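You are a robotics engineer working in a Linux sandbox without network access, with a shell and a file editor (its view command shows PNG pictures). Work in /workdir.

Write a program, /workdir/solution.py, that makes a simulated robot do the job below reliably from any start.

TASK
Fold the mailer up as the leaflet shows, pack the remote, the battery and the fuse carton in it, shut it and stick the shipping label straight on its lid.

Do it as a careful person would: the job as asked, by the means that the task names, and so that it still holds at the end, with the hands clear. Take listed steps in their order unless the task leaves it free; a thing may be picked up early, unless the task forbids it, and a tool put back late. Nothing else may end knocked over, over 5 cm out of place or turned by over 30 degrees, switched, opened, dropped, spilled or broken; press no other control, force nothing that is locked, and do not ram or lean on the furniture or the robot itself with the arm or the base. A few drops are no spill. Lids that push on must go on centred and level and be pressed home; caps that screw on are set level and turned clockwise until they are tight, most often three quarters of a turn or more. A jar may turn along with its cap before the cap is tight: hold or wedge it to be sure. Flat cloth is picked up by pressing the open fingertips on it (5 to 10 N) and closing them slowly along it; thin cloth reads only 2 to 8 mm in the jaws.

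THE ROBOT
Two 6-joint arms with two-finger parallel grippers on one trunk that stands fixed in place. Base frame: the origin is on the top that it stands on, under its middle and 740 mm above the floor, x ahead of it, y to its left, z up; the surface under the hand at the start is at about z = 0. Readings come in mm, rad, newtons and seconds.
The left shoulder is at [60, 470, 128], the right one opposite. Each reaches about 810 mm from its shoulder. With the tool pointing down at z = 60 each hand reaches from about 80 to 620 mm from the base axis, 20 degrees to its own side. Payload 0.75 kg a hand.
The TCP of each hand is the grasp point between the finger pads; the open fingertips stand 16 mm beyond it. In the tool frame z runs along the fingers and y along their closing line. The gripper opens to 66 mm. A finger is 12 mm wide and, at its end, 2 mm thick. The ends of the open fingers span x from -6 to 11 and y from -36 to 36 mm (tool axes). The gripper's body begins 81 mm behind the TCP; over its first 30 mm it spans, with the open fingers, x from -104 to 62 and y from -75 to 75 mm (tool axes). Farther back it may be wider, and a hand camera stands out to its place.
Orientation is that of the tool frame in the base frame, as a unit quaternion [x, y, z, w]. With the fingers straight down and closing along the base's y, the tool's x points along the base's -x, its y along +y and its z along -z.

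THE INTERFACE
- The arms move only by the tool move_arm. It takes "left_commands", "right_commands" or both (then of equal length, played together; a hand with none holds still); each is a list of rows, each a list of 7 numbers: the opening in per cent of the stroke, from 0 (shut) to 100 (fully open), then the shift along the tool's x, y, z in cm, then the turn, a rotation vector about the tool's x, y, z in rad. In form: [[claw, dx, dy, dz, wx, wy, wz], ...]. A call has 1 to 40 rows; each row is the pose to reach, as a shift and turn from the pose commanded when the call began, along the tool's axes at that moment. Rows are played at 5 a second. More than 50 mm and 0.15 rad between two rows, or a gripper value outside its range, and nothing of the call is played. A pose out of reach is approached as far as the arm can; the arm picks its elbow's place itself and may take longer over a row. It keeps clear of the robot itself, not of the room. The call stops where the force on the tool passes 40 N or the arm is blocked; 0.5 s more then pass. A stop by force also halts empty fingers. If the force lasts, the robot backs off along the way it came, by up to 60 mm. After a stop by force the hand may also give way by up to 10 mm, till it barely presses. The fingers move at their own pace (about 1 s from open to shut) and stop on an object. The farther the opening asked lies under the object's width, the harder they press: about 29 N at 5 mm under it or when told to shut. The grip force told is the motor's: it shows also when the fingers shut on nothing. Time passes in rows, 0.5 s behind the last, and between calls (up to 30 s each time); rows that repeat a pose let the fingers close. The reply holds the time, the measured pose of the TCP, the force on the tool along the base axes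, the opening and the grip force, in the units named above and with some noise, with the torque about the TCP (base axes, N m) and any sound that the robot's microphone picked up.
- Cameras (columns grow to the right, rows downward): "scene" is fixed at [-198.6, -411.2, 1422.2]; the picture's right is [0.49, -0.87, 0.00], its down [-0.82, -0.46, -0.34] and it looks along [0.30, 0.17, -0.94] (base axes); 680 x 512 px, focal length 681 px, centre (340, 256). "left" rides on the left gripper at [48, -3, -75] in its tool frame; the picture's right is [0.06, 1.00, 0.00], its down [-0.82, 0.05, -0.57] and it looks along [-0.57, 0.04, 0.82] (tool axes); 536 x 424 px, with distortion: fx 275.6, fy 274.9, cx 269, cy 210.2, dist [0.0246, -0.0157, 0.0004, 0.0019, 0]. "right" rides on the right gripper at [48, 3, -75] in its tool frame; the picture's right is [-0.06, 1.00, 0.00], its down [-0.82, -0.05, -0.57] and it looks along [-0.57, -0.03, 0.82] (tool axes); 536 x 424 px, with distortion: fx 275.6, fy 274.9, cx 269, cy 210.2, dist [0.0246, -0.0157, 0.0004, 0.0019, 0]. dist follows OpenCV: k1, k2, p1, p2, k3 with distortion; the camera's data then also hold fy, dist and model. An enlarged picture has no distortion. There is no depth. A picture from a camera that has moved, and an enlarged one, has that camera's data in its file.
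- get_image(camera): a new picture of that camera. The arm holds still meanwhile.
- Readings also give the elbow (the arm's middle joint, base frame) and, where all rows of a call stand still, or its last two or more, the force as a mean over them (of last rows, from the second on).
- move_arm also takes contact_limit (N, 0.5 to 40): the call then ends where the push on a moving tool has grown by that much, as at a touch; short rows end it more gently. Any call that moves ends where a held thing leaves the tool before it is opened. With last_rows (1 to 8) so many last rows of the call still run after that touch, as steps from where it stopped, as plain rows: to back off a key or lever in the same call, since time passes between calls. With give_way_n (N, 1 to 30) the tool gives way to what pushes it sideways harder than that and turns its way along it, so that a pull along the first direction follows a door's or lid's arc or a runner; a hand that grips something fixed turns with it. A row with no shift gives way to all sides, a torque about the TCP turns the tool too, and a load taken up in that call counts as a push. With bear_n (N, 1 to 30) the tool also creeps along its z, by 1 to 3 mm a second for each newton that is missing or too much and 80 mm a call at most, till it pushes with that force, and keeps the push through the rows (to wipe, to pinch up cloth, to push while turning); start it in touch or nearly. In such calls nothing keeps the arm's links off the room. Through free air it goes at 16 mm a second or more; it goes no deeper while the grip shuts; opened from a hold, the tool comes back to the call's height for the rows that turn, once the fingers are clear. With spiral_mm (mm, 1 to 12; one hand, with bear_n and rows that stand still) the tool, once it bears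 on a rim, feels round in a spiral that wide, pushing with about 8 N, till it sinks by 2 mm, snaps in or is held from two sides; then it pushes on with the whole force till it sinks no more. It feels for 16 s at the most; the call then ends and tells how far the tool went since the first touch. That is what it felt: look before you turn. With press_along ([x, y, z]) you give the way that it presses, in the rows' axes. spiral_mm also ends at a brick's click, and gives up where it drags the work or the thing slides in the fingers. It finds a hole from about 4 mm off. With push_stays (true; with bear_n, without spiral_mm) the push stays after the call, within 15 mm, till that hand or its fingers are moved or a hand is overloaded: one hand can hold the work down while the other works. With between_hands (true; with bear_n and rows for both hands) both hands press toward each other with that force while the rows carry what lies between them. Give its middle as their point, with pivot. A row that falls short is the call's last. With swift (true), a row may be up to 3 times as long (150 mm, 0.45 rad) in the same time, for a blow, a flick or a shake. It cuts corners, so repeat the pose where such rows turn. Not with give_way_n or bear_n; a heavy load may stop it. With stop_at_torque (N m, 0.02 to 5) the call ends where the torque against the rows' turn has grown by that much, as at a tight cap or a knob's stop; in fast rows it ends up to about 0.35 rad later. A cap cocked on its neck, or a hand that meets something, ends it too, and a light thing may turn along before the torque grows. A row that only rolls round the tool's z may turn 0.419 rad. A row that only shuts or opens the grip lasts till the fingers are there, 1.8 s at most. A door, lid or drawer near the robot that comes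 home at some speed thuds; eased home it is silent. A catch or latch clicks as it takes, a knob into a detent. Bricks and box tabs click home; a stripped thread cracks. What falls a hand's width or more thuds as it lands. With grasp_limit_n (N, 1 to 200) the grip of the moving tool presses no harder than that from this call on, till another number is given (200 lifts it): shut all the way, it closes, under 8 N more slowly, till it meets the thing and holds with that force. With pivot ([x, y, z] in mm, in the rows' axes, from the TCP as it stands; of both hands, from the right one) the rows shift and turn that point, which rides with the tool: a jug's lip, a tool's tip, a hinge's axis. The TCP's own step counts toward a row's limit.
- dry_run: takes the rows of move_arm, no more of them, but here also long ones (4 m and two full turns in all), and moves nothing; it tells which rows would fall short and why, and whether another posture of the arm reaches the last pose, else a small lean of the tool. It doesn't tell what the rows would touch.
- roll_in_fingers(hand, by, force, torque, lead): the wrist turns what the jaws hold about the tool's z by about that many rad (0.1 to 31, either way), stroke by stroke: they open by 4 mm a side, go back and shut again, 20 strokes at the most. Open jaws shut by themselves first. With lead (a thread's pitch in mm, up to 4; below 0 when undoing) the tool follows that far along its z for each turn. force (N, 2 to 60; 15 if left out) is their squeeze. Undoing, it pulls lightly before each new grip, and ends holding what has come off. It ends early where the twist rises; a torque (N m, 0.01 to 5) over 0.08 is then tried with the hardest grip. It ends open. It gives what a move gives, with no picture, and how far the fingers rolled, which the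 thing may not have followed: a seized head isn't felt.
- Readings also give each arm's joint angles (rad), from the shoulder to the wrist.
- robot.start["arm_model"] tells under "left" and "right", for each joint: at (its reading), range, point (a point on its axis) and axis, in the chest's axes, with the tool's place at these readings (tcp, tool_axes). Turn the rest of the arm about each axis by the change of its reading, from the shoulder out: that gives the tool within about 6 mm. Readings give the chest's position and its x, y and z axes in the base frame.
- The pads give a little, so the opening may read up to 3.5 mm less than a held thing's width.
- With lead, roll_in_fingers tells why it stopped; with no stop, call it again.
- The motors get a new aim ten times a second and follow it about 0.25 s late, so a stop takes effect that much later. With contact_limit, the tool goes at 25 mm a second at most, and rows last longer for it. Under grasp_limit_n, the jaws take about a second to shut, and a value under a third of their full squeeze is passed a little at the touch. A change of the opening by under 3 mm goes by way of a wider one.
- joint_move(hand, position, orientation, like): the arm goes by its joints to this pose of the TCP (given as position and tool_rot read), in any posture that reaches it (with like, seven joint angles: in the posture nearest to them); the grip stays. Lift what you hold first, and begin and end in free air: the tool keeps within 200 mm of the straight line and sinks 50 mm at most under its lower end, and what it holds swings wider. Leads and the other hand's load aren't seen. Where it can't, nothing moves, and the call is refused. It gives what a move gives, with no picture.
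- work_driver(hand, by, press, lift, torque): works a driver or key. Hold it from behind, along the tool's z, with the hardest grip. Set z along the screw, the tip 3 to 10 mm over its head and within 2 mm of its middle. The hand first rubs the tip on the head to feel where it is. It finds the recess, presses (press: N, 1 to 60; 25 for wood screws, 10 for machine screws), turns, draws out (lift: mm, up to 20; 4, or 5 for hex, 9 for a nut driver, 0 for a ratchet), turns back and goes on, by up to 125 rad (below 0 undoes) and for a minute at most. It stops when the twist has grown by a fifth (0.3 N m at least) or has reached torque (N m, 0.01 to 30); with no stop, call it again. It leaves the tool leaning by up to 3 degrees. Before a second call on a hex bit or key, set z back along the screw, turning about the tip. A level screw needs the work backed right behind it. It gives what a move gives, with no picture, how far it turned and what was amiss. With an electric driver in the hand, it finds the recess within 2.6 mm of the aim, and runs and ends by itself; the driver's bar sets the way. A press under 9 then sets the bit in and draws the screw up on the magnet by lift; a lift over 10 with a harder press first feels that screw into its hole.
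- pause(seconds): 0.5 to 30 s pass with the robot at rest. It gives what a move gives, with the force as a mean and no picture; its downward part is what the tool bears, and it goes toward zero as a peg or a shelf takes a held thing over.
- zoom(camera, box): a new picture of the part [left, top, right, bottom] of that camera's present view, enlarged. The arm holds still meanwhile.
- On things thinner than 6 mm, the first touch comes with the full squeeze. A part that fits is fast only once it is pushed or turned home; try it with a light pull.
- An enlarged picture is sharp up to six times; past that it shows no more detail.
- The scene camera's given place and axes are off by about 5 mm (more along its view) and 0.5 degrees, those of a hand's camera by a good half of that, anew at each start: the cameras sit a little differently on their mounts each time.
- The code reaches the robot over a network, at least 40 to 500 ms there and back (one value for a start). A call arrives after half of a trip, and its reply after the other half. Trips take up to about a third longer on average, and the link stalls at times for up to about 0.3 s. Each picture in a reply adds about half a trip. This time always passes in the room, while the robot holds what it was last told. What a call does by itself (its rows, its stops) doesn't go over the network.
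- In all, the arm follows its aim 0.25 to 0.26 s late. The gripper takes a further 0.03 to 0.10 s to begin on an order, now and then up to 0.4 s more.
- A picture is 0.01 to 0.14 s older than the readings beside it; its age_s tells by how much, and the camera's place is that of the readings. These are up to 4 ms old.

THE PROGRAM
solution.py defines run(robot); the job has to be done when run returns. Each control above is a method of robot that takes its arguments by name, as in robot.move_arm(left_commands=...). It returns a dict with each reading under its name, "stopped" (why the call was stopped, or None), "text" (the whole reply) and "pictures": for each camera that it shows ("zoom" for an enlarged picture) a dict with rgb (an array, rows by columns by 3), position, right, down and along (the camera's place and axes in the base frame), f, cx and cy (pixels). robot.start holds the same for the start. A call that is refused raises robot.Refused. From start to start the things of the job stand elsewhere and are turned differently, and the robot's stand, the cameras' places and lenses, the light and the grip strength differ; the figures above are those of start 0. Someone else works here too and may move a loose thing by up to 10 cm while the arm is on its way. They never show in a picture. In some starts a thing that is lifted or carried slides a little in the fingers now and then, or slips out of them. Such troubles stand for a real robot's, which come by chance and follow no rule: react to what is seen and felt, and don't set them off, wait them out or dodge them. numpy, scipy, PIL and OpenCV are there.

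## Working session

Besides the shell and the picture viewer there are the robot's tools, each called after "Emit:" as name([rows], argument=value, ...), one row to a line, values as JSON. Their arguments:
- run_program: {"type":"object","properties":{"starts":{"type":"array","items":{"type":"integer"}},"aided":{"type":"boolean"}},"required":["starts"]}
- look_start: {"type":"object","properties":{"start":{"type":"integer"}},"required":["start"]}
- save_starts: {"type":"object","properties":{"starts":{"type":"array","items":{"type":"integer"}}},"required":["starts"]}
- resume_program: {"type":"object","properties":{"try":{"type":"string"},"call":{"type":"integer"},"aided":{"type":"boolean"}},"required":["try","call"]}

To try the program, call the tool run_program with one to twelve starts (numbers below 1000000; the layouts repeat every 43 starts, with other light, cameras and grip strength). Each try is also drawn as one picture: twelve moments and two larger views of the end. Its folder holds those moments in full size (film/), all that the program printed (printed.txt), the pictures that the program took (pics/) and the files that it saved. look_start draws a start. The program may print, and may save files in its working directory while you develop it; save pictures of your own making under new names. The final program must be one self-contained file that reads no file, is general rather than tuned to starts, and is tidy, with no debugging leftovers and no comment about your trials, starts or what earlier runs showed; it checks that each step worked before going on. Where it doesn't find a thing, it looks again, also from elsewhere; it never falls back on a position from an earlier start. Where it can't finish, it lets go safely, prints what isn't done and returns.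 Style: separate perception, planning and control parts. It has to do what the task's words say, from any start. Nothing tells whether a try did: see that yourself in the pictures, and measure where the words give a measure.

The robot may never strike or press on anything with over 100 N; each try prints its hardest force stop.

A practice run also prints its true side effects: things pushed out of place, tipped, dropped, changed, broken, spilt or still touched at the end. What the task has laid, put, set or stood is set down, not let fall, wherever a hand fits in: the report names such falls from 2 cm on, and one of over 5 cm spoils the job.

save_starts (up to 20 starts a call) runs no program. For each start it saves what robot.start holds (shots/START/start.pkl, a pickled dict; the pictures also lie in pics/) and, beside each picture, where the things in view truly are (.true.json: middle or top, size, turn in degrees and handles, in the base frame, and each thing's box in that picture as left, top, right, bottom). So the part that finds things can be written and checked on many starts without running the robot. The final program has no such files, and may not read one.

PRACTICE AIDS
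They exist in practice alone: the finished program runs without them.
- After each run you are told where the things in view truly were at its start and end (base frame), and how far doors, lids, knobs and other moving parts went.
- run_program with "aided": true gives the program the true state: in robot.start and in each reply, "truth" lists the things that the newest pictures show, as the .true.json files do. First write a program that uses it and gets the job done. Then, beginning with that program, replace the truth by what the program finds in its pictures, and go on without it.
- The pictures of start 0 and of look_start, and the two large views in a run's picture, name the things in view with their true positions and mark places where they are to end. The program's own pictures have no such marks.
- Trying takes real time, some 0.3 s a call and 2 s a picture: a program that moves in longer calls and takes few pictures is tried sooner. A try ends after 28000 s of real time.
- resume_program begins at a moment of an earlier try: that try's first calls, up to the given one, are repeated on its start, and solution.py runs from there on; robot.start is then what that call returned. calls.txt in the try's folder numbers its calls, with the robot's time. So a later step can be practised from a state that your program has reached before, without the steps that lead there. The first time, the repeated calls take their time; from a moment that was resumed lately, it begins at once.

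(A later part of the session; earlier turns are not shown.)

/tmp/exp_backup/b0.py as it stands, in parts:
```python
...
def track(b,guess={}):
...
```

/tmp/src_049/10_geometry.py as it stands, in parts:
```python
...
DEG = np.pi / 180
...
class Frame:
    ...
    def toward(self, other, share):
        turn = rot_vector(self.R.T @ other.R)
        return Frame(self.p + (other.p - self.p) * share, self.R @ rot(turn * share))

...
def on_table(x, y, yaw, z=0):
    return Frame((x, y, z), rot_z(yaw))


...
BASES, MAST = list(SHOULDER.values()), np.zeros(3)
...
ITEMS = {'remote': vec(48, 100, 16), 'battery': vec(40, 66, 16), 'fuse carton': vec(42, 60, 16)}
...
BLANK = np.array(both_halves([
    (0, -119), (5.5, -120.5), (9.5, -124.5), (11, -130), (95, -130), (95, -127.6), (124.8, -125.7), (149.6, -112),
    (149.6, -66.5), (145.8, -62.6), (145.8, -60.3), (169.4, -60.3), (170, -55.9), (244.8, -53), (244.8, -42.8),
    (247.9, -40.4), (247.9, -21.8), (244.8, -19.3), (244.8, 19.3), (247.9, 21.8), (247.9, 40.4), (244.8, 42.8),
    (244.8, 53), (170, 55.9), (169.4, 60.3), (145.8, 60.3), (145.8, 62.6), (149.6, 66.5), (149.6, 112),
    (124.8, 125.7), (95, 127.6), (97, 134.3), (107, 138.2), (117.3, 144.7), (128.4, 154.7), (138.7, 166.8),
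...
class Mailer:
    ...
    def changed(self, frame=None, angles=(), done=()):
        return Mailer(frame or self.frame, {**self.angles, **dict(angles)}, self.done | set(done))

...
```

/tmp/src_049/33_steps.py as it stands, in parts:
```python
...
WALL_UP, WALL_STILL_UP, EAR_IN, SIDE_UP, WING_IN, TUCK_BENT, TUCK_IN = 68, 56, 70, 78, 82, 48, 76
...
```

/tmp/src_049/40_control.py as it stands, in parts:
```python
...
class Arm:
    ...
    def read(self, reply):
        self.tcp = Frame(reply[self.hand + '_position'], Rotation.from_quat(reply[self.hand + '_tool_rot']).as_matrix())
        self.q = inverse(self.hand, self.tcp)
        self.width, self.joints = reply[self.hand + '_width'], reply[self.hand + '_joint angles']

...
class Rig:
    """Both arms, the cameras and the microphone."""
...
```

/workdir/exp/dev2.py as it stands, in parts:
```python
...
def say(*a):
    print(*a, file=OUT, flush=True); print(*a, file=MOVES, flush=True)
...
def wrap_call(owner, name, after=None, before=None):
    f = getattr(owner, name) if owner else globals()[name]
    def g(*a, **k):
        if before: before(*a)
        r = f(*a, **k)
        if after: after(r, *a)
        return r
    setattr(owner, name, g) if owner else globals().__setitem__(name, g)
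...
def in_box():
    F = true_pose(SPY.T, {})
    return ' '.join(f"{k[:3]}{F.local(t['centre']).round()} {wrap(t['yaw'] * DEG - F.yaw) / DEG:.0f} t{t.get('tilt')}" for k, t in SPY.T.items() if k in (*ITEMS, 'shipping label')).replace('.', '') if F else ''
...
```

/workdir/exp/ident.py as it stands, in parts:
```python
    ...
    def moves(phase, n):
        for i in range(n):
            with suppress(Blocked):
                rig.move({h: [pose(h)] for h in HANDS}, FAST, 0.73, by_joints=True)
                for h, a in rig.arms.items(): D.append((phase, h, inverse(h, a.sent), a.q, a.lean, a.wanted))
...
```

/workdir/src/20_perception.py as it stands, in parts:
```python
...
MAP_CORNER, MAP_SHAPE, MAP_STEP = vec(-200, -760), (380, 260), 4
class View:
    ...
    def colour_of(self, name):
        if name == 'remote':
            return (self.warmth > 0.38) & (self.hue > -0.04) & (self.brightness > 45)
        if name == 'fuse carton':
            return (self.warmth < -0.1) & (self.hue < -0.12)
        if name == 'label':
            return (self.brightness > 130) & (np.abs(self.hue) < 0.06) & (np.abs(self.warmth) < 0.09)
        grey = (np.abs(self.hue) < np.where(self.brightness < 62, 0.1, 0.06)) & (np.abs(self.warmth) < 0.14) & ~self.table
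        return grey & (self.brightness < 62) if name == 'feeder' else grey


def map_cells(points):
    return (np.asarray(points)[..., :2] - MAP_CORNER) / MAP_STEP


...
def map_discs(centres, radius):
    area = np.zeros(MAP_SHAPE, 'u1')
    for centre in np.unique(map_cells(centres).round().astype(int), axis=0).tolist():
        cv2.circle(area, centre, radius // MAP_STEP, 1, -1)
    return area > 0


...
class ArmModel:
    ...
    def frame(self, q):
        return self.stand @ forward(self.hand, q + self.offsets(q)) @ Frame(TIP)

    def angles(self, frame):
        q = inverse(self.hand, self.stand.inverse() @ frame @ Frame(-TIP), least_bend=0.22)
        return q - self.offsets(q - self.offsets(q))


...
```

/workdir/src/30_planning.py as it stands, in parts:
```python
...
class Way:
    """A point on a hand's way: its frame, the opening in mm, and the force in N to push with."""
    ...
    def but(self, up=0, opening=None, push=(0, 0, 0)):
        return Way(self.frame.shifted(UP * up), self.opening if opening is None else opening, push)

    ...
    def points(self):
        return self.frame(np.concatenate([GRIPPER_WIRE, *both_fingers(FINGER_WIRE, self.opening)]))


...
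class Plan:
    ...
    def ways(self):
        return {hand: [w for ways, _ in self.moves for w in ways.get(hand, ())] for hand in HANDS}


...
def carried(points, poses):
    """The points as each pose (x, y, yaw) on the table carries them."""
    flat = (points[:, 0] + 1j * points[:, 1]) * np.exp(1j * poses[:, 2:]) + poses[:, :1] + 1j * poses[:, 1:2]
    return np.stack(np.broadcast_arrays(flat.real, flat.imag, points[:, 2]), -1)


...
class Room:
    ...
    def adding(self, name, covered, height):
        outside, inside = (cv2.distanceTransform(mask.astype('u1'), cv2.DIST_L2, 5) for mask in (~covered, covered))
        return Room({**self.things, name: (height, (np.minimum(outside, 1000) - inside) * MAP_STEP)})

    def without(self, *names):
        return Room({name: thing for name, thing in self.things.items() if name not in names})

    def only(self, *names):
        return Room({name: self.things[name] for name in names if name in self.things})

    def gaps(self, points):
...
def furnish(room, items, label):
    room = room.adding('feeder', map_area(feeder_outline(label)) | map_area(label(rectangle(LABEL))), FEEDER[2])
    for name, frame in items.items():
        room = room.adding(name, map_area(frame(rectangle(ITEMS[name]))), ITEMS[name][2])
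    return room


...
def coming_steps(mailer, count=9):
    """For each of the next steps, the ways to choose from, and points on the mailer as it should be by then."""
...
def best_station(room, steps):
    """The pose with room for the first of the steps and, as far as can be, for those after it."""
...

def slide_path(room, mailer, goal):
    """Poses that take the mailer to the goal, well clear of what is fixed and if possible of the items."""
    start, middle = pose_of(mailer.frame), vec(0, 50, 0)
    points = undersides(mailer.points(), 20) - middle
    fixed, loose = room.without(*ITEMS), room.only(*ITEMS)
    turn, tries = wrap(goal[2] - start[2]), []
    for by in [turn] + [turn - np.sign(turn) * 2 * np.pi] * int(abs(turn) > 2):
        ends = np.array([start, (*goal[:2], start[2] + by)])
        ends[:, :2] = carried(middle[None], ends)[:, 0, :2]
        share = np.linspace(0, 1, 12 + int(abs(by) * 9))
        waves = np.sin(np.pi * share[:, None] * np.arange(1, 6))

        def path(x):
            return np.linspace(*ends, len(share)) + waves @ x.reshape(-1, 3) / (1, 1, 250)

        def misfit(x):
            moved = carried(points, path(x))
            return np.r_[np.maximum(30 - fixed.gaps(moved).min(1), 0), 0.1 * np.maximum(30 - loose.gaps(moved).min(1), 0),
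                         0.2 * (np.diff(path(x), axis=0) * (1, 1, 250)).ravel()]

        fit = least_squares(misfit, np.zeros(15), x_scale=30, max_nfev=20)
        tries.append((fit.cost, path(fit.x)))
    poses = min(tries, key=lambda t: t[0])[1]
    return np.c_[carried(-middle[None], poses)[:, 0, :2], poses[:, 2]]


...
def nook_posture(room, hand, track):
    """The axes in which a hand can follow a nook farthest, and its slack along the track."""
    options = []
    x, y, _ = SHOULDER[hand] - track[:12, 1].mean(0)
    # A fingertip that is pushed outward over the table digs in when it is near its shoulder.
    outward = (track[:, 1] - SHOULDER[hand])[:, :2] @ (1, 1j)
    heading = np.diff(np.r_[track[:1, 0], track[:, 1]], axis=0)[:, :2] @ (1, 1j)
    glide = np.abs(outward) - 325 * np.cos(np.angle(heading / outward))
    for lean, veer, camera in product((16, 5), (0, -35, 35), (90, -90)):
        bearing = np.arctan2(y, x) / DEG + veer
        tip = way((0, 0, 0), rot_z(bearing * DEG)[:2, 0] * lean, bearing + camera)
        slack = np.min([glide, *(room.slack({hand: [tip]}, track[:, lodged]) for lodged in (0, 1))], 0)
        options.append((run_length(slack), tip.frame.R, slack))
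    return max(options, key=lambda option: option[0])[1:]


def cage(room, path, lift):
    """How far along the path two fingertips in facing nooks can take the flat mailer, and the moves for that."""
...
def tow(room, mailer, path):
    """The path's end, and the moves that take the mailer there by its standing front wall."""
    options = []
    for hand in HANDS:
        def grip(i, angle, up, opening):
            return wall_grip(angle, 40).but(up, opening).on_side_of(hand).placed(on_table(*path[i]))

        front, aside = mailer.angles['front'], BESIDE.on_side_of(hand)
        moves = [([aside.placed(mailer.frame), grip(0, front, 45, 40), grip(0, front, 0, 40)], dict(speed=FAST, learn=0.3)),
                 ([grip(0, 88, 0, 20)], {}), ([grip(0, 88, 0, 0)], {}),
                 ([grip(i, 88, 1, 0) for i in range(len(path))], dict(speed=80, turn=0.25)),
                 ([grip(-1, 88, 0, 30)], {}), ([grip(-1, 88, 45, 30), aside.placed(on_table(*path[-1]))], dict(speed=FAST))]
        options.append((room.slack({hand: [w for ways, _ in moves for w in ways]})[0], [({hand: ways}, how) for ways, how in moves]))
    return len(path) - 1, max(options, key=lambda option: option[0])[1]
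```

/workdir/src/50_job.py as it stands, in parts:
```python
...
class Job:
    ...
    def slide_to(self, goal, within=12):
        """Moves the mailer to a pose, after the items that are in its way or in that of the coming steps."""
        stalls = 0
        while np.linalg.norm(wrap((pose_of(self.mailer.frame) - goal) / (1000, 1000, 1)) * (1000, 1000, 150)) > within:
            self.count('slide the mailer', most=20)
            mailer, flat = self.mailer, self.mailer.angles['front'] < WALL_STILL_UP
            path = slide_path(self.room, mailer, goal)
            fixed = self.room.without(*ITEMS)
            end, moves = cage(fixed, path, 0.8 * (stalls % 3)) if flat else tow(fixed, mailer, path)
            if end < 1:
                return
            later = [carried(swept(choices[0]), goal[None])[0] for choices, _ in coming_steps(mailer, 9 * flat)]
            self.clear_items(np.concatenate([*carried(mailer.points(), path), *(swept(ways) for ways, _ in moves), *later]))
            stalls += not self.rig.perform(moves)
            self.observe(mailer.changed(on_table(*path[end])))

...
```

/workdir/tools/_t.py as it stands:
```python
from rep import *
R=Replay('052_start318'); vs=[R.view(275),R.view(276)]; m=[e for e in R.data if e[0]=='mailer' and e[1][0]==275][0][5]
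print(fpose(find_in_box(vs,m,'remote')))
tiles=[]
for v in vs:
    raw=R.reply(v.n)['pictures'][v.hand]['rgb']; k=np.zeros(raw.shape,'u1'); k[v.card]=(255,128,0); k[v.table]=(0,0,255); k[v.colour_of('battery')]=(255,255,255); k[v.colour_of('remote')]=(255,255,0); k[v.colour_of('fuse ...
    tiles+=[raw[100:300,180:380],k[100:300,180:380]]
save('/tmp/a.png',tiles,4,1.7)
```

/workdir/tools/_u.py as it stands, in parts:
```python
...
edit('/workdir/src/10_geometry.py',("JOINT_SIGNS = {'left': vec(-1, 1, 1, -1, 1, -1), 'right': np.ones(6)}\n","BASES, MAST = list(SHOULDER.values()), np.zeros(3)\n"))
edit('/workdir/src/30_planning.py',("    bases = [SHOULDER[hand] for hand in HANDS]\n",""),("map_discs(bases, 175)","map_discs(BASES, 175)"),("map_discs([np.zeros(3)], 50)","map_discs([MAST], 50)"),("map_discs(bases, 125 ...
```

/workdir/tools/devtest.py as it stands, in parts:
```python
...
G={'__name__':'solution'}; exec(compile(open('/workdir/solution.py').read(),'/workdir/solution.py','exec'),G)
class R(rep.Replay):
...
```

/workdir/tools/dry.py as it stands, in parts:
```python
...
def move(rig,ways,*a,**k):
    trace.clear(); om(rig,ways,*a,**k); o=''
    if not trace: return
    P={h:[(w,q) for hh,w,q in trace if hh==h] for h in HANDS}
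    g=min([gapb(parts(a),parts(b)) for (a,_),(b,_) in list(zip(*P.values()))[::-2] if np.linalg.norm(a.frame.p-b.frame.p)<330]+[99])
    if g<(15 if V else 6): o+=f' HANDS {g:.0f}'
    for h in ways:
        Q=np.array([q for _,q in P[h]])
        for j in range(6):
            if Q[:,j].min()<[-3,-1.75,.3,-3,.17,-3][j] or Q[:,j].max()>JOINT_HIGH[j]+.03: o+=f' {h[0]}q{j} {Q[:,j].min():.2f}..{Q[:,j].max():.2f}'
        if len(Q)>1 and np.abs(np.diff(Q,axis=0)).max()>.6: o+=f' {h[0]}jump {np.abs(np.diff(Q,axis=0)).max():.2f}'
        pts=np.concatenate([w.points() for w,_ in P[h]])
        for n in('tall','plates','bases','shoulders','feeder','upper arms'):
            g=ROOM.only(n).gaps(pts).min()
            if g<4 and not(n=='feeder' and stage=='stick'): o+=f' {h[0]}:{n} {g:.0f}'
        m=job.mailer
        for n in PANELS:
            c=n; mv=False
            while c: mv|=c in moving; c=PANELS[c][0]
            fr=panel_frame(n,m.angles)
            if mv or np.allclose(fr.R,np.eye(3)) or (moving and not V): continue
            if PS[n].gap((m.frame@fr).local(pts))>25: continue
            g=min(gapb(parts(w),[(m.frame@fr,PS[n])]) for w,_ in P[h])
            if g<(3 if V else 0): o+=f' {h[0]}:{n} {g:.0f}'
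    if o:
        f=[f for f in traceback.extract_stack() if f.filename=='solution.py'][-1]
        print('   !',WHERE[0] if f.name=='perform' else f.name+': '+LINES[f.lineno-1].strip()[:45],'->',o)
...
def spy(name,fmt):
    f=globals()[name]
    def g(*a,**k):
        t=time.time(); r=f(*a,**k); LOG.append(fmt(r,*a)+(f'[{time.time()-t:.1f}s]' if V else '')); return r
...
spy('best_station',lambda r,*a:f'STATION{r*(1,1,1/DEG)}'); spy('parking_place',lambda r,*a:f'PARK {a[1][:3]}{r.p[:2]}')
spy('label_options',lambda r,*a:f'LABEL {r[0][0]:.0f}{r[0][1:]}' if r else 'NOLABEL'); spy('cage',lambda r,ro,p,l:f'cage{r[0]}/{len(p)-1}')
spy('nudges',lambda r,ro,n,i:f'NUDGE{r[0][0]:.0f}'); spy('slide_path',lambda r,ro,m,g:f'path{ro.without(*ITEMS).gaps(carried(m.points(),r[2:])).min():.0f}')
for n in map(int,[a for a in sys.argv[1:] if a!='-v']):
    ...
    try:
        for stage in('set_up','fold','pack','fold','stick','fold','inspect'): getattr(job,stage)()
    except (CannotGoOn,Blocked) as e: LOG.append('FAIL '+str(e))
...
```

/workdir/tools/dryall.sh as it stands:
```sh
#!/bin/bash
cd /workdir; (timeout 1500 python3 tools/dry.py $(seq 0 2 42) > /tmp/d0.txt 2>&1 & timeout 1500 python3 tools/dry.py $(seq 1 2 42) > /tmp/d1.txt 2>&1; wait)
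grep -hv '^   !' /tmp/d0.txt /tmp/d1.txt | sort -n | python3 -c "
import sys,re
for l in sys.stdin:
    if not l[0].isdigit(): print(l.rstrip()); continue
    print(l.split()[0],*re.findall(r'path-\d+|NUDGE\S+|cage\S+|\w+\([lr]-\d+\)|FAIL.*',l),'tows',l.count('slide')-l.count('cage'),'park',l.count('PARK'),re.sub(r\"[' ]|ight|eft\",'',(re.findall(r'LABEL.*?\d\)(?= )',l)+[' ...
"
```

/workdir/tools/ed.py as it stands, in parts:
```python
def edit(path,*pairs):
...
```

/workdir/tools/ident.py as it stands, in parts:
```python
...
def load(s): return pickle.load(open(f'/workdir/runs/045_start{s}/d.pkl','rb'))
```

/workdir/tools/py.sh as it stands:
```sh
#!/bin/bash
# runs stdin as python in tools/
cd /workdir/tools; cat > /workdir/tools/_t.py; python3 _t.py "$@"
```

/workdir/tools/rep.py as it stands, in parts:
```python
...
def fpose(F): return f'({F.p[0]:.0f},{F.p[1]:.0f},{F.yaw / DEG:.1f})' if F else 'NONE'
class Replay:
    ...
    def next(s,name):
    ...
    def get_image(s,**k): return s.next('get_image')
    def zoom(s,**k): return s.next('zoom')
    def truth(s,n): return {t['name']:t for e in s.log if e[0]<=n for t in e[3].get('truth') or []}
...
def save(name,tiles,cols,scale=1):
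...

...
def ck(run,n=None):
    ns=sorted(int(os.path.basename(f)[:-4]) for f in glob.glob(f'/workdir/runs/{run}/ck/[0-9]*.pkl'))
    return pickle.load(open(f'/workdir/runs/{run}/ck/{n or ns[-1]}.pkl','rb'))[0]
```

View /tmp/a.png

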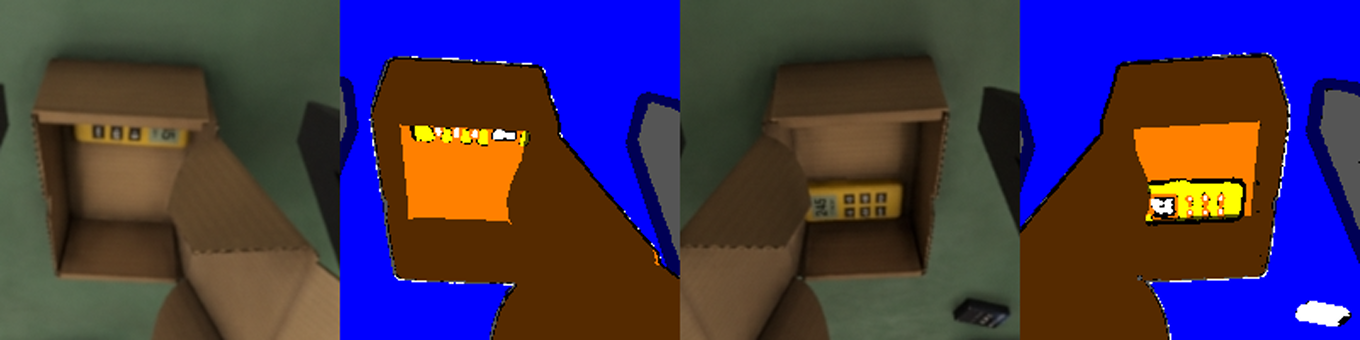

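```bash
cd /workdir && sed -i 's/(self.hue > -0.04) & (self.brightness > 45)/(self.hue > -0.04) \& (self.brightness > 36)/' src/20_perception.py && sed -i "s/for stage in('set_up','fold','pack','fold','stick','fold','inspect'): getattr/for stage in('set_up','fold','pack','fold','stick','fold','inspect')[:int(os.environ.get('N',9))]: getattr/" tools/dry.py && tools/py.sh <<'E'
from ed import edit
edit('tools/rep.py',("    def zoom(s,**k)","    def joint_move(s,**k): return s.next('joint_move')\n    def zoom(s,**k)"))
E
cd tools; (python3 surv.py ../runs/052* > /tmp/o1 2>&1 &  python3 surv.py ../runs/049* > /tmp/o2 2>&1; wait); cat /tmp/o1 /tmp/o2; time N=1 ./dryall.sh; echo; grep -h '^   !' /tmp/d0.txt /tmp/d1.txt | cut -c1-100| head
```

```text
052_start301 rem(3,2,1.0) bat(-1,1,-1.0) fus(1,2,-0.0) lab(1,-3,2.0) 8s
052_start303 rem(-0,3,3.0) bat(-1,0,-2.0) fus(2,1,-8.0) lab(1,-2,-5.0) 7s
052_start306 rem(2,3,-4.8) bat(-1,-1,-0.8) fus(1,4,-0.8) lab(0,-0,4.2) 9s
052_start308 rem(7,-2,-3.1) bat(-2,-1,-6.1) fus(0,3,9.9) lab(-0,-3,-1.1) 8s
052_start313 rem(4,-1,0.3) bat(0,4,4.3) fus(-1,-1,2.3) lab(-3,1,-1.7) 8s
052_start317 rem(5,1,-1.2) bat(3,7,-2.2) fus(-1,2,-5.2) lab(2,1,-7.2) 8s
052_start318 rem(-2,2,0.3) bat(-3,-0,3.3) fus(-3,-1,1.3) lab(-1,2,-2.7) 8s
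052_start320 rem(0,0,-0.0) bat(-3,2,5.0) fus(-1,-1,-0.0) lab(-2,1,1.0) 8s
052_start323 rem(-2,4,0.5) bat(2,2,1.5) fus(-0,-1,-0.5) lab(-0,-2,-3.5) 8s
052_start327 rem(-2,0,-1.0) bat(-2,-2,1.0) fus(0,1,-5.0) lab(-2,-1,-3.0) 8s
052_start333 rem(2,4,1.3) bat(0,1,4.3) fus(-3,-3,4.3) lab(-1,1,4.3) 9s
052_start334 rem(-3,2,-0.9) bat(-0,1,0.1) fus(0,0,-1.9) lab(0,0,2.1) 9s
049_start249 rem(-0,1,-0.1) bat(-0,1,2.9) fus(-3,5,1.9) lab(2,2,-2.1) 9s
049_start265 rem(6,0,-3.2) bat(1,-2,-6.2) fus(2,3,9.8) lab(-2,-1,-1.2) 8s
049_start285 rem(-3,-4,5.3) bat(-3,1,-1.7) fus(-1,0,2.3) lab(-2,1,-0.7) 9s
049_start286 rem(-2,0,-0.7) bat(2,2,-2.7) fus(-3,-1,-2.7) lab(-2,1,1.3) 8s
049_start288 rem(-1,4,-2.4) bat(-0,-4,-1.4) fus(-3,1,-1.4) lab(-1,-3,-2.4) 8s
049_start289 rem(1,0,3.0) bat(-1,-2,-1.0) fus(-1,-1,1.0) lab(-2,-2,-3.0) 9s
049_start290 rem(1,2,1.4) bat(-3,1,-0.6) fus(-3,0,-0.6) lab(-3,-2,-0.6) 7s
049_start293 rem(2,-1,-2.5) bat(-1,1,2.5) fus(-0,1,-3.5) lab(-1,-0,-0.5) 8s
049_start294 rem(-2,1,3.6) bat(0,-1,0.6) fus(1,3,-9.4) lab(1,-1,1.6) 8s
049_start296 rem(4,1,-1.8) bat(1,-2,-3.8) fus(-0,4,10.2) lab(1,1,1.2) 8s
049_start299 rem(3,-1,-1.5) bat(-1,-3,-2.5) fus(1,2,0.5) lab(-2,-1,-0.5) 9s
049_start300 rem(3,-1,-3.3) bat(-3,0,-3.3) fus(-1,-3,-2.3) lab(-4,-2,-0.3) 8s
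0 cage22/31 cage16/16 tows 2 park 2  | 1 cage29/35 cage15/15 tows 2 park 2  | 2 cage21/49 cage32/32 tows 2 park 2  | 3 cage14/14 tows 2 park 2  | 4 path-13 cage16/16 tows 2 park 2  | 5 path-46 cage28/28 tows 1 park 1  | 6 cage15/15 tows 1 park 1  | 7 cage12/12 tows 2 park 2  | 8 cage15/15 tows 2 park 2  | 9 cage11/11 tows 1 park 1  | 10 cage14/14 tows 2 park 2  | 11 cage16/16 tows 1 park 1  | 12 cage15/15 tows 1 park 1  | 13 cage14/14 tows 0 park 0  | 14 path-17 cage13/13 tows 3 park 3  | 15 cage11/11 tows 1 park 1  | 16 cage13/13 tows 1 park 1  | 17 cage12/12 tows 1 park 1  | 18 path-42 cage22/32 path-30 cage17/17 tows 2 park 2  | 19 cage14/14 tows 2 park 2  | 20 cage16/16 tows 2 park 2  | 21 cage11/11 tows 2 park 2  | 22 cage11/11 tows 1 park 1  | 23 cage12/12 tows 2 park 2  | 24 cage11/11 tows 3 park 3  | 25 cage11/11 tows 1 park 1  | 26 cage21/28 cage15/15 tows 1 park 1  | 27 cage14/14 tows 3 park 3  | 28 cage14/14 tows 1 park 1  | 29 cage16/16 tows 1 park 1  | 30 cage15/15 tows 2 park 2  | 31 cage17/17 tows 1 park 1  | 32 path-2 cage15/15 tows 1 park 1  | 33 cage16/16 tows 3 park 3  | 34 cage11/11 tows 0 park 0  | 35 cage15/15 tows 3 park 3  | 36 cage12/12 tows 2 park 2  | 37 path-65 cage6/47 path-36 cage-1/43 tows 1 park 2  | 38 cage11/11 tows 2 park 2  | 39 path-6 cage15/39 cage14/28 cage15/19 cage12/12 tows 2 park 2  | 40 cage15/15 tows 1 park 1  | 41 path-8 cage11/11 tows 2 park 2  | 42 cage11/11 tows 1 park 1  | 
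   ! go_home: self.rig.move(homes, FAST, 0.73, by_joints=Tr ->  r:tall -5
   ! go_home: self.rig.move(homes, FAST, 0.73, by_joints=Tr ->  r:tall -21
   ! go_home: self.rig.move(homes, FAST, 0.73, by_joints=Tr ->  r:tall -12
   ! go_home: self.rig.move(homes, FAST, 0.73, by_joints=Tr ->  r:tall -2
   ! go_home: self.rig.move(homes, FAST, 0.73, by_joints=Tr ->  r:tall -20
real	3m50.934s
user	7m15.242s
sys	0m13.127s
```

```bash
cd /workdir && tools/py.sh <<'E'
from ed import edit
edit('src/30_planning.py',
("glide = np.abs(outward) - 325 * np.cos(np.angle(heading / outward))","glide = (np.abs(outward) - (305 - 25 * track[0, 0, 2]) * np.cos(np.angle(heading / outward))) / 3"),
("digs in when it is near its shoulder.","digs in when it is near its shoulder, the more so the lower it is."))
edit('src/50_job.py',
("""            if end < 1:
                return
""","""            if end < 1 and stalls % 3 == 2:
                return
            if end < 1:
                stalls += 1
                continue
"""))
E
cat > exp/d.py <<'E'
RESUME, STAGES = None, 'survey set_up fold pack stick inspect'
MOST = 3
_put_in = Job.put_in
def put_in(j, name, place):
    k = (list(ITEMS).index(name) + VARIANT) % 3; rng = np.random.default_rng(VARIANT + k); rig = j.rig
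    if j.tries['pack the', name] == 1 and (k == 0 or k == 1 and VARIANT % 2):
        def mv(ways, *a, **kw):
            if kw.get('learn') == 0.3:
                del rig.move; (hand, (a, b)), = ways.items()
                s = rng.uniform(0.9, 1) if k == 0 else rng.uniform(0.1, 0.8)
                at = Way(a.frame.toward(b.frame, s), a.opening); say(f'  TEST DROP {name} {s:.2f}')
                rig.move({hand: [a, at]}); rig.move({hand: [at.but(0, a.opening + 16)]}); rig.move({hand: [at, b]})
            else: Rig.move(rig, ways, *a, **kw)
        rig.move = mv
    return _put_in(j, name, place)
Job.put_in = put_in
wrap_call(Job, 'look_into_box', lambda r, j, n: say('  looked', in_box()))
E
./mk.sh exp/dev2.py exp/m0.py; cd tools; (N=1 python3 dry.py 37 39 0 1 > /tmp/o1 & N=1 python3 dry.py 2 18 26 5 > /tmp/o2; wait); grep -hv '^   !' /tmp/o1 /tmp/o2 | grep -oE '^[0-9]+|cage\S+' | tr '\n' ' '; python3 devtest.py 2>&1 | grep -v '^$' | tail -3; cat devtest.py | head -20
```

```text
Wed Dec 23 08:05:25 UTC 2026
37 cage6/47 cage-1/43 cage-1/43 cage-1/43 39 cage15/39 cage14/28 cage15/19 cage12/12 0 cage22/31 cage16/16 1 cage29/35 cage15/15 2 cage21/49 cage32/32 18 cage22/32 cage17/17 26 cage21/28 cage15/15 5 cage28/28   #424 14s (285,0,-97.0) d(0,0,0.0)  ERR(45,-2,-7.6) F86 B86 L95 oR90 rR87 iR93 beR90 oL90 rL87 iL93 beL90 feL90 wL91
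@424 inspect
END 14s real 52s  | rem[-221  251    8] 164 t0 bat[-345   31    8] -37 t0 fus[-231 -124    8] 40 t0 shi[410 -20  75] 18 t0
"""runs the dev build against a replayed survey followed by a perfect fake robot, to catch crashes"""
import rep,sys,os,numpy as np
os.makedirs('/tmp/t_start22',exist_ok=True); os.chdir('/tmp/t_start22')
G={'__name__':'solution'}; exec(compile(open('/workdir/solution.py').read(),'/workdir/solution.py','exec'),G)
class R(rep.Replay):
    def next(s,name):
        if s.i+1<len(s.log): s.i+=1; return s.reply(s.i)
        r=dict(s.reply({'move_arm':14,'get_image':9,'zoom':4}[name])); r['pictures']={**r['pictures'],**s.reply(10)['pictures']}; J=G['JOB']
        for h in('left','right'):
            a=J.rig[h]; F=G['forward'](h,a.wanted); r[h+'_position']=F.p; r[h+'_tool_rot']=G['Rotation'].from_matrix(F.R).as_quat(); r[h+'_width']=a.aim.opening+2
        return r
R.joint_move=lambda s,**k:{**s.reply(0),'stopped':None}
R.dry_run=lambda s,**k:{'text':'','pictures':{}}
G['SLABS']['label'].fit=lambda v,f,r:f if r[0]==12 or G['JOB'].tries['lay the label',] else None
G['_real_fit']=lambda v,e,b:(e,0)
G['search_thing_']=G['search_thing']
G['find_thing']=lambda v,n,near:G['JOB'].label if n=='label' else G['JOB'].items[n]
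G['run'](R('032_start22'))
print(open('out.txt').read()[-900:])
```

```bash
cd /workdir && head -14 runs/042_start209/out.txt | cut -c1-120; tools/py.sh <<'E'
from rep import *
for run in ('042_start209',):
    fixed=pickle.load(open(f'/workdir/runs/{run}/ck/fixed.pkl','rb'))[0]
    n=min(int(os.path.basename(f)[:-4]) for f in glob.glob(f'/workdir/runs/{run}/ck/[0-9]*.pkl')); d=ck(run,n)
    print(fixed.things.keys())
    room=furnish(fixed,d['items'],d['label']); fx=room.without(*ITEMS)
    for name, radius, height in (('plates', 117, 25), ('bases', 108, 140), ('shoulders', 96, 200), ('upper arms', 68, 380)):
        fx = fx.adding(name, map_discs(BASES, radius), height); room = room.adding(name, map_discs(BASES, radius), height)
    goal=best_station(fx,coming_steps(d['mailer'])); print(fpose(d['mailer'].frame),goal*(1,1,1/DEG),fpose(d['label']))
    rng=np.random.default_rng(0)
    for t in range(5):
        m=d['mailer']; o=''
        for i in range(5):
            m=m.changed(m.frame@on_table(*rng.normal(0,(3,3,.02))))
            path=slide_path(room,m,goal); end,_=cage(fx,path,0); o+=f' gap{fx.gaps(carried(m.points(),path[2:])).min():.0f} {end}/{len(path)-1} turn{(path[-1,2]-path[0,2])/DEG:.0f}'
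            if end<1 or end==len(path)-1: break
            m=m.changed(on_table(*path[end]))
        print(o)
E
```

```text
calib 5 / 10 (181,-180,143.9) gauge (-6,4,0.0)
survey rem err(-2,3,2.0) bat err(-1,1,8.0) fus err(1,-0,-6.0) lab err(0,2,-0.0)
@17 set_up
  slide to [240. -75. -83.]
  #21 saw remote err(-2,1,0.4)
  #23 saw remote err(-4,1,0.4)
  park remote (556,-282,-31.6)
  #35 saw fuse carton err(5,2,0.6)
  #37 saw fuse carton err(5,2,0.8)
  park fuse carton (319,-500,156.8)
  #55 110s (208,-98,-140.6) d(-5,8,-1.8) oL-3
  #63 136s (243,-72,-81.6) d(-2,3,1.4) iR-2
calib 8 / 8 (245,-70,-81.8) gauge (5,3,-0.1)
@75 raise_front
dict_keys(['tall', 'plates', 'bases', 'shoulders', 'upper arms'])
(181,-180,143.9) [ 285. -120.  -90.] (40,192,140.0)
 gap-84 30/30 turn125
 gap-83 30/30 turn126
 gap-66 5/47 turn-233 gap-34 0/43 turn-208
 gap-71 4/47 turn-232 gap-27 4/44 turn-212 gap-25 17/41 turn-193 gap26 13/28 turn-113 gap27 20/20 turn-60
 gap-86 30/30 turn126
```

```bash
cd /workdir && tools/py.sh <<'E'
from rep import *
run='042_start209'
fixed=pickle.load(open(f'/workdir/runs/{run}/ck/fixed.pkl','rb'))[0]
d=ck(run,17); room=furnish(fixed,d['items'],d['label']); fx=room.without(*ITEMS)
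goal=best_station(fx,coming_steps(d['mailer'])); m=d['mailer']
path=slide_path(room,m,goal)
im=np.zeros(MAP_SHAPE+(3,),'u1')+60
for n,(h,D) in room.things.items(): im[D<0]=(255,0,0) if n=='tall' else (255,255,255); print(n,room.only(n).gaps(carried(m.points(),path)).min(1)[::3])
im=cv2.resize(im,None,fx=2,fy=2,interpolation=0)
for p,c in zip(path[[0,len(path)//3,2*len(path)//3,-1]],((0,255,0),(255,255,0),(0,255,255),(255,0,255))): cv2.polylines(im,[(2*map_cells(on_table(*p)(np.c_[BLANK,0*BLANK[:,0]]))).astype('i4')],True,c,1)
im=im.transpose(1,0,2)[::-1,::-1]
sc=np.array(Image.open(f'/workdir/runs/{run}/pics/000_scene.png').convert('RGB'))
save('/tmp/a.png',[im,cv2.resize(sc,(760,520))],2)
E
```

```text
tall [-40.  -31.4  -2.2  11.9  14.4  30.8  53.7  78.4  77.4  79.4  43.2]
plates [-23.5 -23.5 -23.5 -23.5  15.4  49.8  60.9  44.5  51.3  53.4  89.9]
bases [-105.4  -78.9  -64.6  -21.    22.1   57.8   68.9   52.2   58.5   61.4   97.9]
shoulders [-92.6 -66.2 -52.   -8.5  34.1  71.4  80.9  64.3  70.8  74.2 109.9]
upper arms [-65.4 -39.  -24.7  20.8  62.1  97.8 108.9  91.4  97.3 101.4 137.8]
feeder [ 72.2  96.3  96.4  97.3 107.3 124.4 142.9 151.5 144.4 142.2 145.4]
remote [ 82.1  26.9  14.2  15.6  65.4  20.2 -14.5 -14.5 -14.5 -14.5 -14.5]
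battery [163.9 179.8 193.4 174.5 139.6 123.3 124.7 116.2 149.3 160.4 176.2]
fuse carton [ 72.4  54.4  42.8   6.6  12.1  12.5  60.7  75.4 115.2  71.8  59.4]
```

View /tmp/a.png

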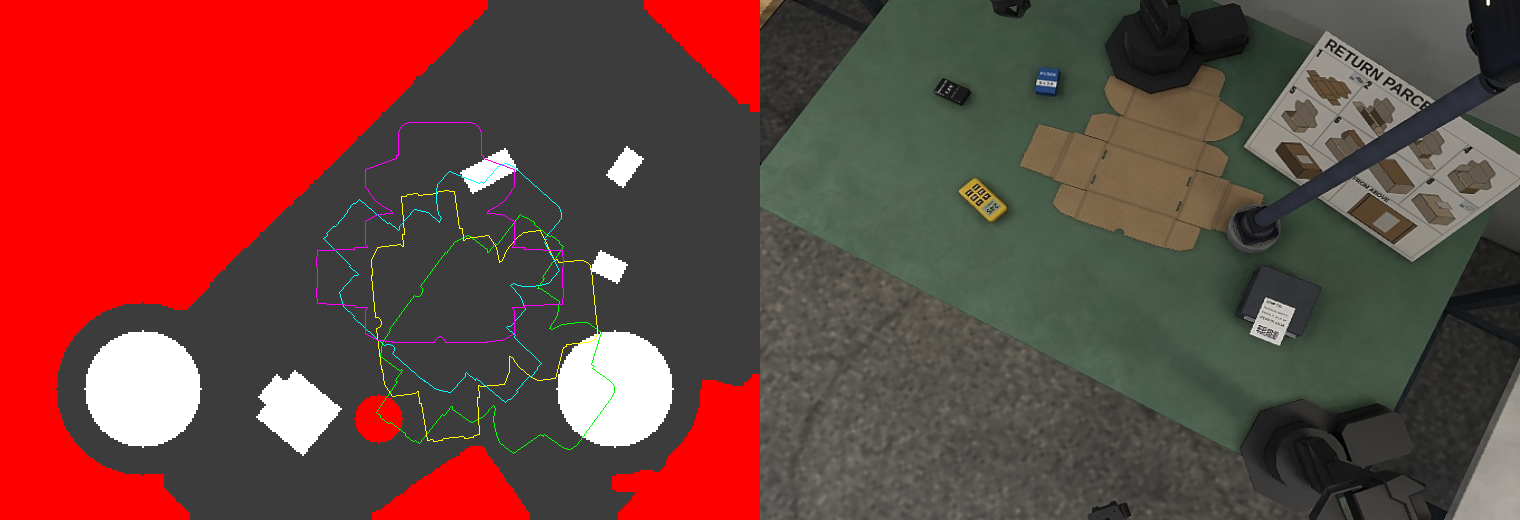

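```bash
cd /workdir && tools/py.sh <<'E'
from ed import edit
edit('src/30_planning.py',
('''def slide_path(room, mailer, goal):
    """Poses that take the mailer to the goal, well clear of what is fixed and if possible of the items."""''',
'''def slide_paths(room, mailer, goal):
    """Rows of poses that take the mailer to the goal, well clear of what is fixed and if possible of the items; the best first."""'''),
("""    poses = min(tries, key=lambda t: t[0])[1]
    return np.c_[carried(-middle[None], poses)[:, 0, :2], poses[:, 2]]
""","""    return [np.c_[carried(-middle[None], poses)[:, 0, :2], poses[:, 2]] for _, poses in sorted(tries, key=lambda t: t[0])]
"""),
("""    return len(path) - 1, max(options, key=lambda option: option[0])[1]

""",'''    return len(path) - 1, max(options, key=lambda option: option[0])[1]


def plan_slide(room, mailer, goal, stalls):
    """A path to the goal, how far along it the mailer can be taken in one go, and the moves. Each stall lifts the fingertips."""
    fixed, paths = room.without(*ITEMS), slide_paths(room, mailer, goal)
    if mailer.angles['front'] > WALL_STILL_UP:
        return paths[0], *tow(fixed, mailer, paths[0])
    for lift in (0, 0.8, 1.6)[stalls % 3:]:
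        best = max(((path, *cage(fixed, path, lift)) for path in paths), key=lambda option: min(option[1], 10))
        if best[1] > 0:
            break
    return best

'''))
edit('src/50_job.py',
("            path = slide_path(","            later = [","""            path, end, moves = plan_slide(self.room, mailer, goal, stalls)
            if end < 1:
                return
"""))
edit('tools/dry.py',("spy('cage',lambda r,ro,p,l:f'cage{r[0]}/{len(p)-1}')","spy('plan_slide',lambda r,ro,m,*a:f'cage{r[1]}/{len(r[0])-1}' if m.angles['front']<20 else 'tow')"),
("; spy('slide_path',lambda r,ro,m,g:f'path{ro.without(*ITEMS).gaps(carried(m.points(),r[2:])).min():.0f}')",""))
E
./mk.sh exp/dev2.py exp/d.py; cd tools; (N=1 python3 dry.py 37 39 0 1 > /tmp/o1 & N=1 python3 dry.py 2 18 26 5 > /tmp/o2; wait); grep -hv '^   !' /tmp/o1 /tmp/o2 | grep -oE '^[0-9]+|cage\S+' | tr '\n' ' '; python3 devtest.py 2>&1 | grep -v '^$' | tail -2; grep -E "TEST|looked|Error" /tmp/t_start22/out.txt
cat > /tmp/dt2.py <<'E'
s=open('devtest.py').read().replace("G['run'](R(","G['find_in_box']=lambda v,m,n:G['on_table'](-30,-5,3); h=G['Job'].holds; G['Job'].holds=lambda j,hand,n:h(j,hand,n) and not(j.tries['pack the',n]==1 and j.load)\nG['run'](R(")
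exec(s)
E
PYTHONPATH=. python3 /tmp/dt2.py 2>&1 | grep -v '^$' | tail -2;  grep -E "TEST|looked|Error" /tmp/t_start22/out.txt | cut -c1-100
```

```text
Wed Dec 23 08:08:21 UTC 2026
37 cage30/30 39 cage15/39 cage14/28 cage15/19 cage12/12 0 cage22/31 cage16/16 1 cage29/35 cage15/15 2 cage21/49 cage32/32 18 cage22/32 cage17/17 26 cage21/28 cage15/15 5 cage28/28 @426 inspect
END 14s real 53s  | rem[-221  251    8] 164 t0 bat[-345   31    8] -37 t0 fus[-231 -124    8] 40 t0 shi[410 -20  75] 18 t0
  TEST DROP fuse carton 0.94
    import cv2
ModuleNotFoundError: No module named 'cv2'
  TEST DROP fuse carton 0.94
```

```bash
cd /workdir/tools; cp /tmp/dt2.py _dt2.py; python3 _dt2.py 2>&1 | grep -v '^$' | tail -2;  grep -E "TEST|looked|Error" /tmp/t_start22/out.txt | cut -c1-100
python3 -c "
used=[0,2,5,7,13,15,22,25,34,37,39,42,46,47,48,49,51,52,53,55,56,57,58,59,60,65,82,89,90,99,108,125,133,172,174,177,183,185,188,189,190,198,205,209,212,216,235,236,244,249,264,265,266,267,273,277,280,281,282,283,285,286,288,289,290,293,294,296,299,300,301,303,306,308,313,317,318,320,323,327,333,334]
from collections import Counter
c=Counter(u%43 for u in used if u>170); print(sorted(range(43),key=lambda l:c[l]), sorted(c[l] for l in range(43)))"
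```

```text
@459 inspect
END 14s real 50s  | rem[-221  251    8] 164 t0 bat[-345   31    8] -37 t0 fus[-231 -124    8] 40 t0 shi[410 -20  75] 18 t0
  looked rem[-221  251    8] 164 t0 bat[-345   31    8] -37 t0 fus[-231 -124    8] 40 t0 shi[410 -20
  looked rem[-221  251    8] 164 t0 bat[-345   31    8] -37 t0 fus[-231 -124    8] 40 t0 shi[410 -20
  TEST DROP fuse carton 0.94
  looked rem[-221  251    8] 164 t0 bat[-345   31    8] -37 t0 fus[-231 -124    8] 40 t0 shi[410 -20
[3, 4, 10, 14, 39, 1, 6, 8, 9, 11, 12, 13, 15, 18, 20, 21, 23, 24, 25, 27, 28, 29, 30, 31, 34, 35, 36, 37, 38, 40, 41, 42, 0, 2, 5, 7, 16, 17, 19, 22, 26, 32, 33] [0, 0, 0, 0, 0, 1, 1, 1, 1, 1, 1, 1, 1, 1, 1, 1, 1, 1, 1, 1, 1, 1, 1, 1, 1, 1, 1, 1, 1, 1, 1, 1, 2, 2, 2, 2, 2, 2, 2, 2, 2, 2, 2]
```

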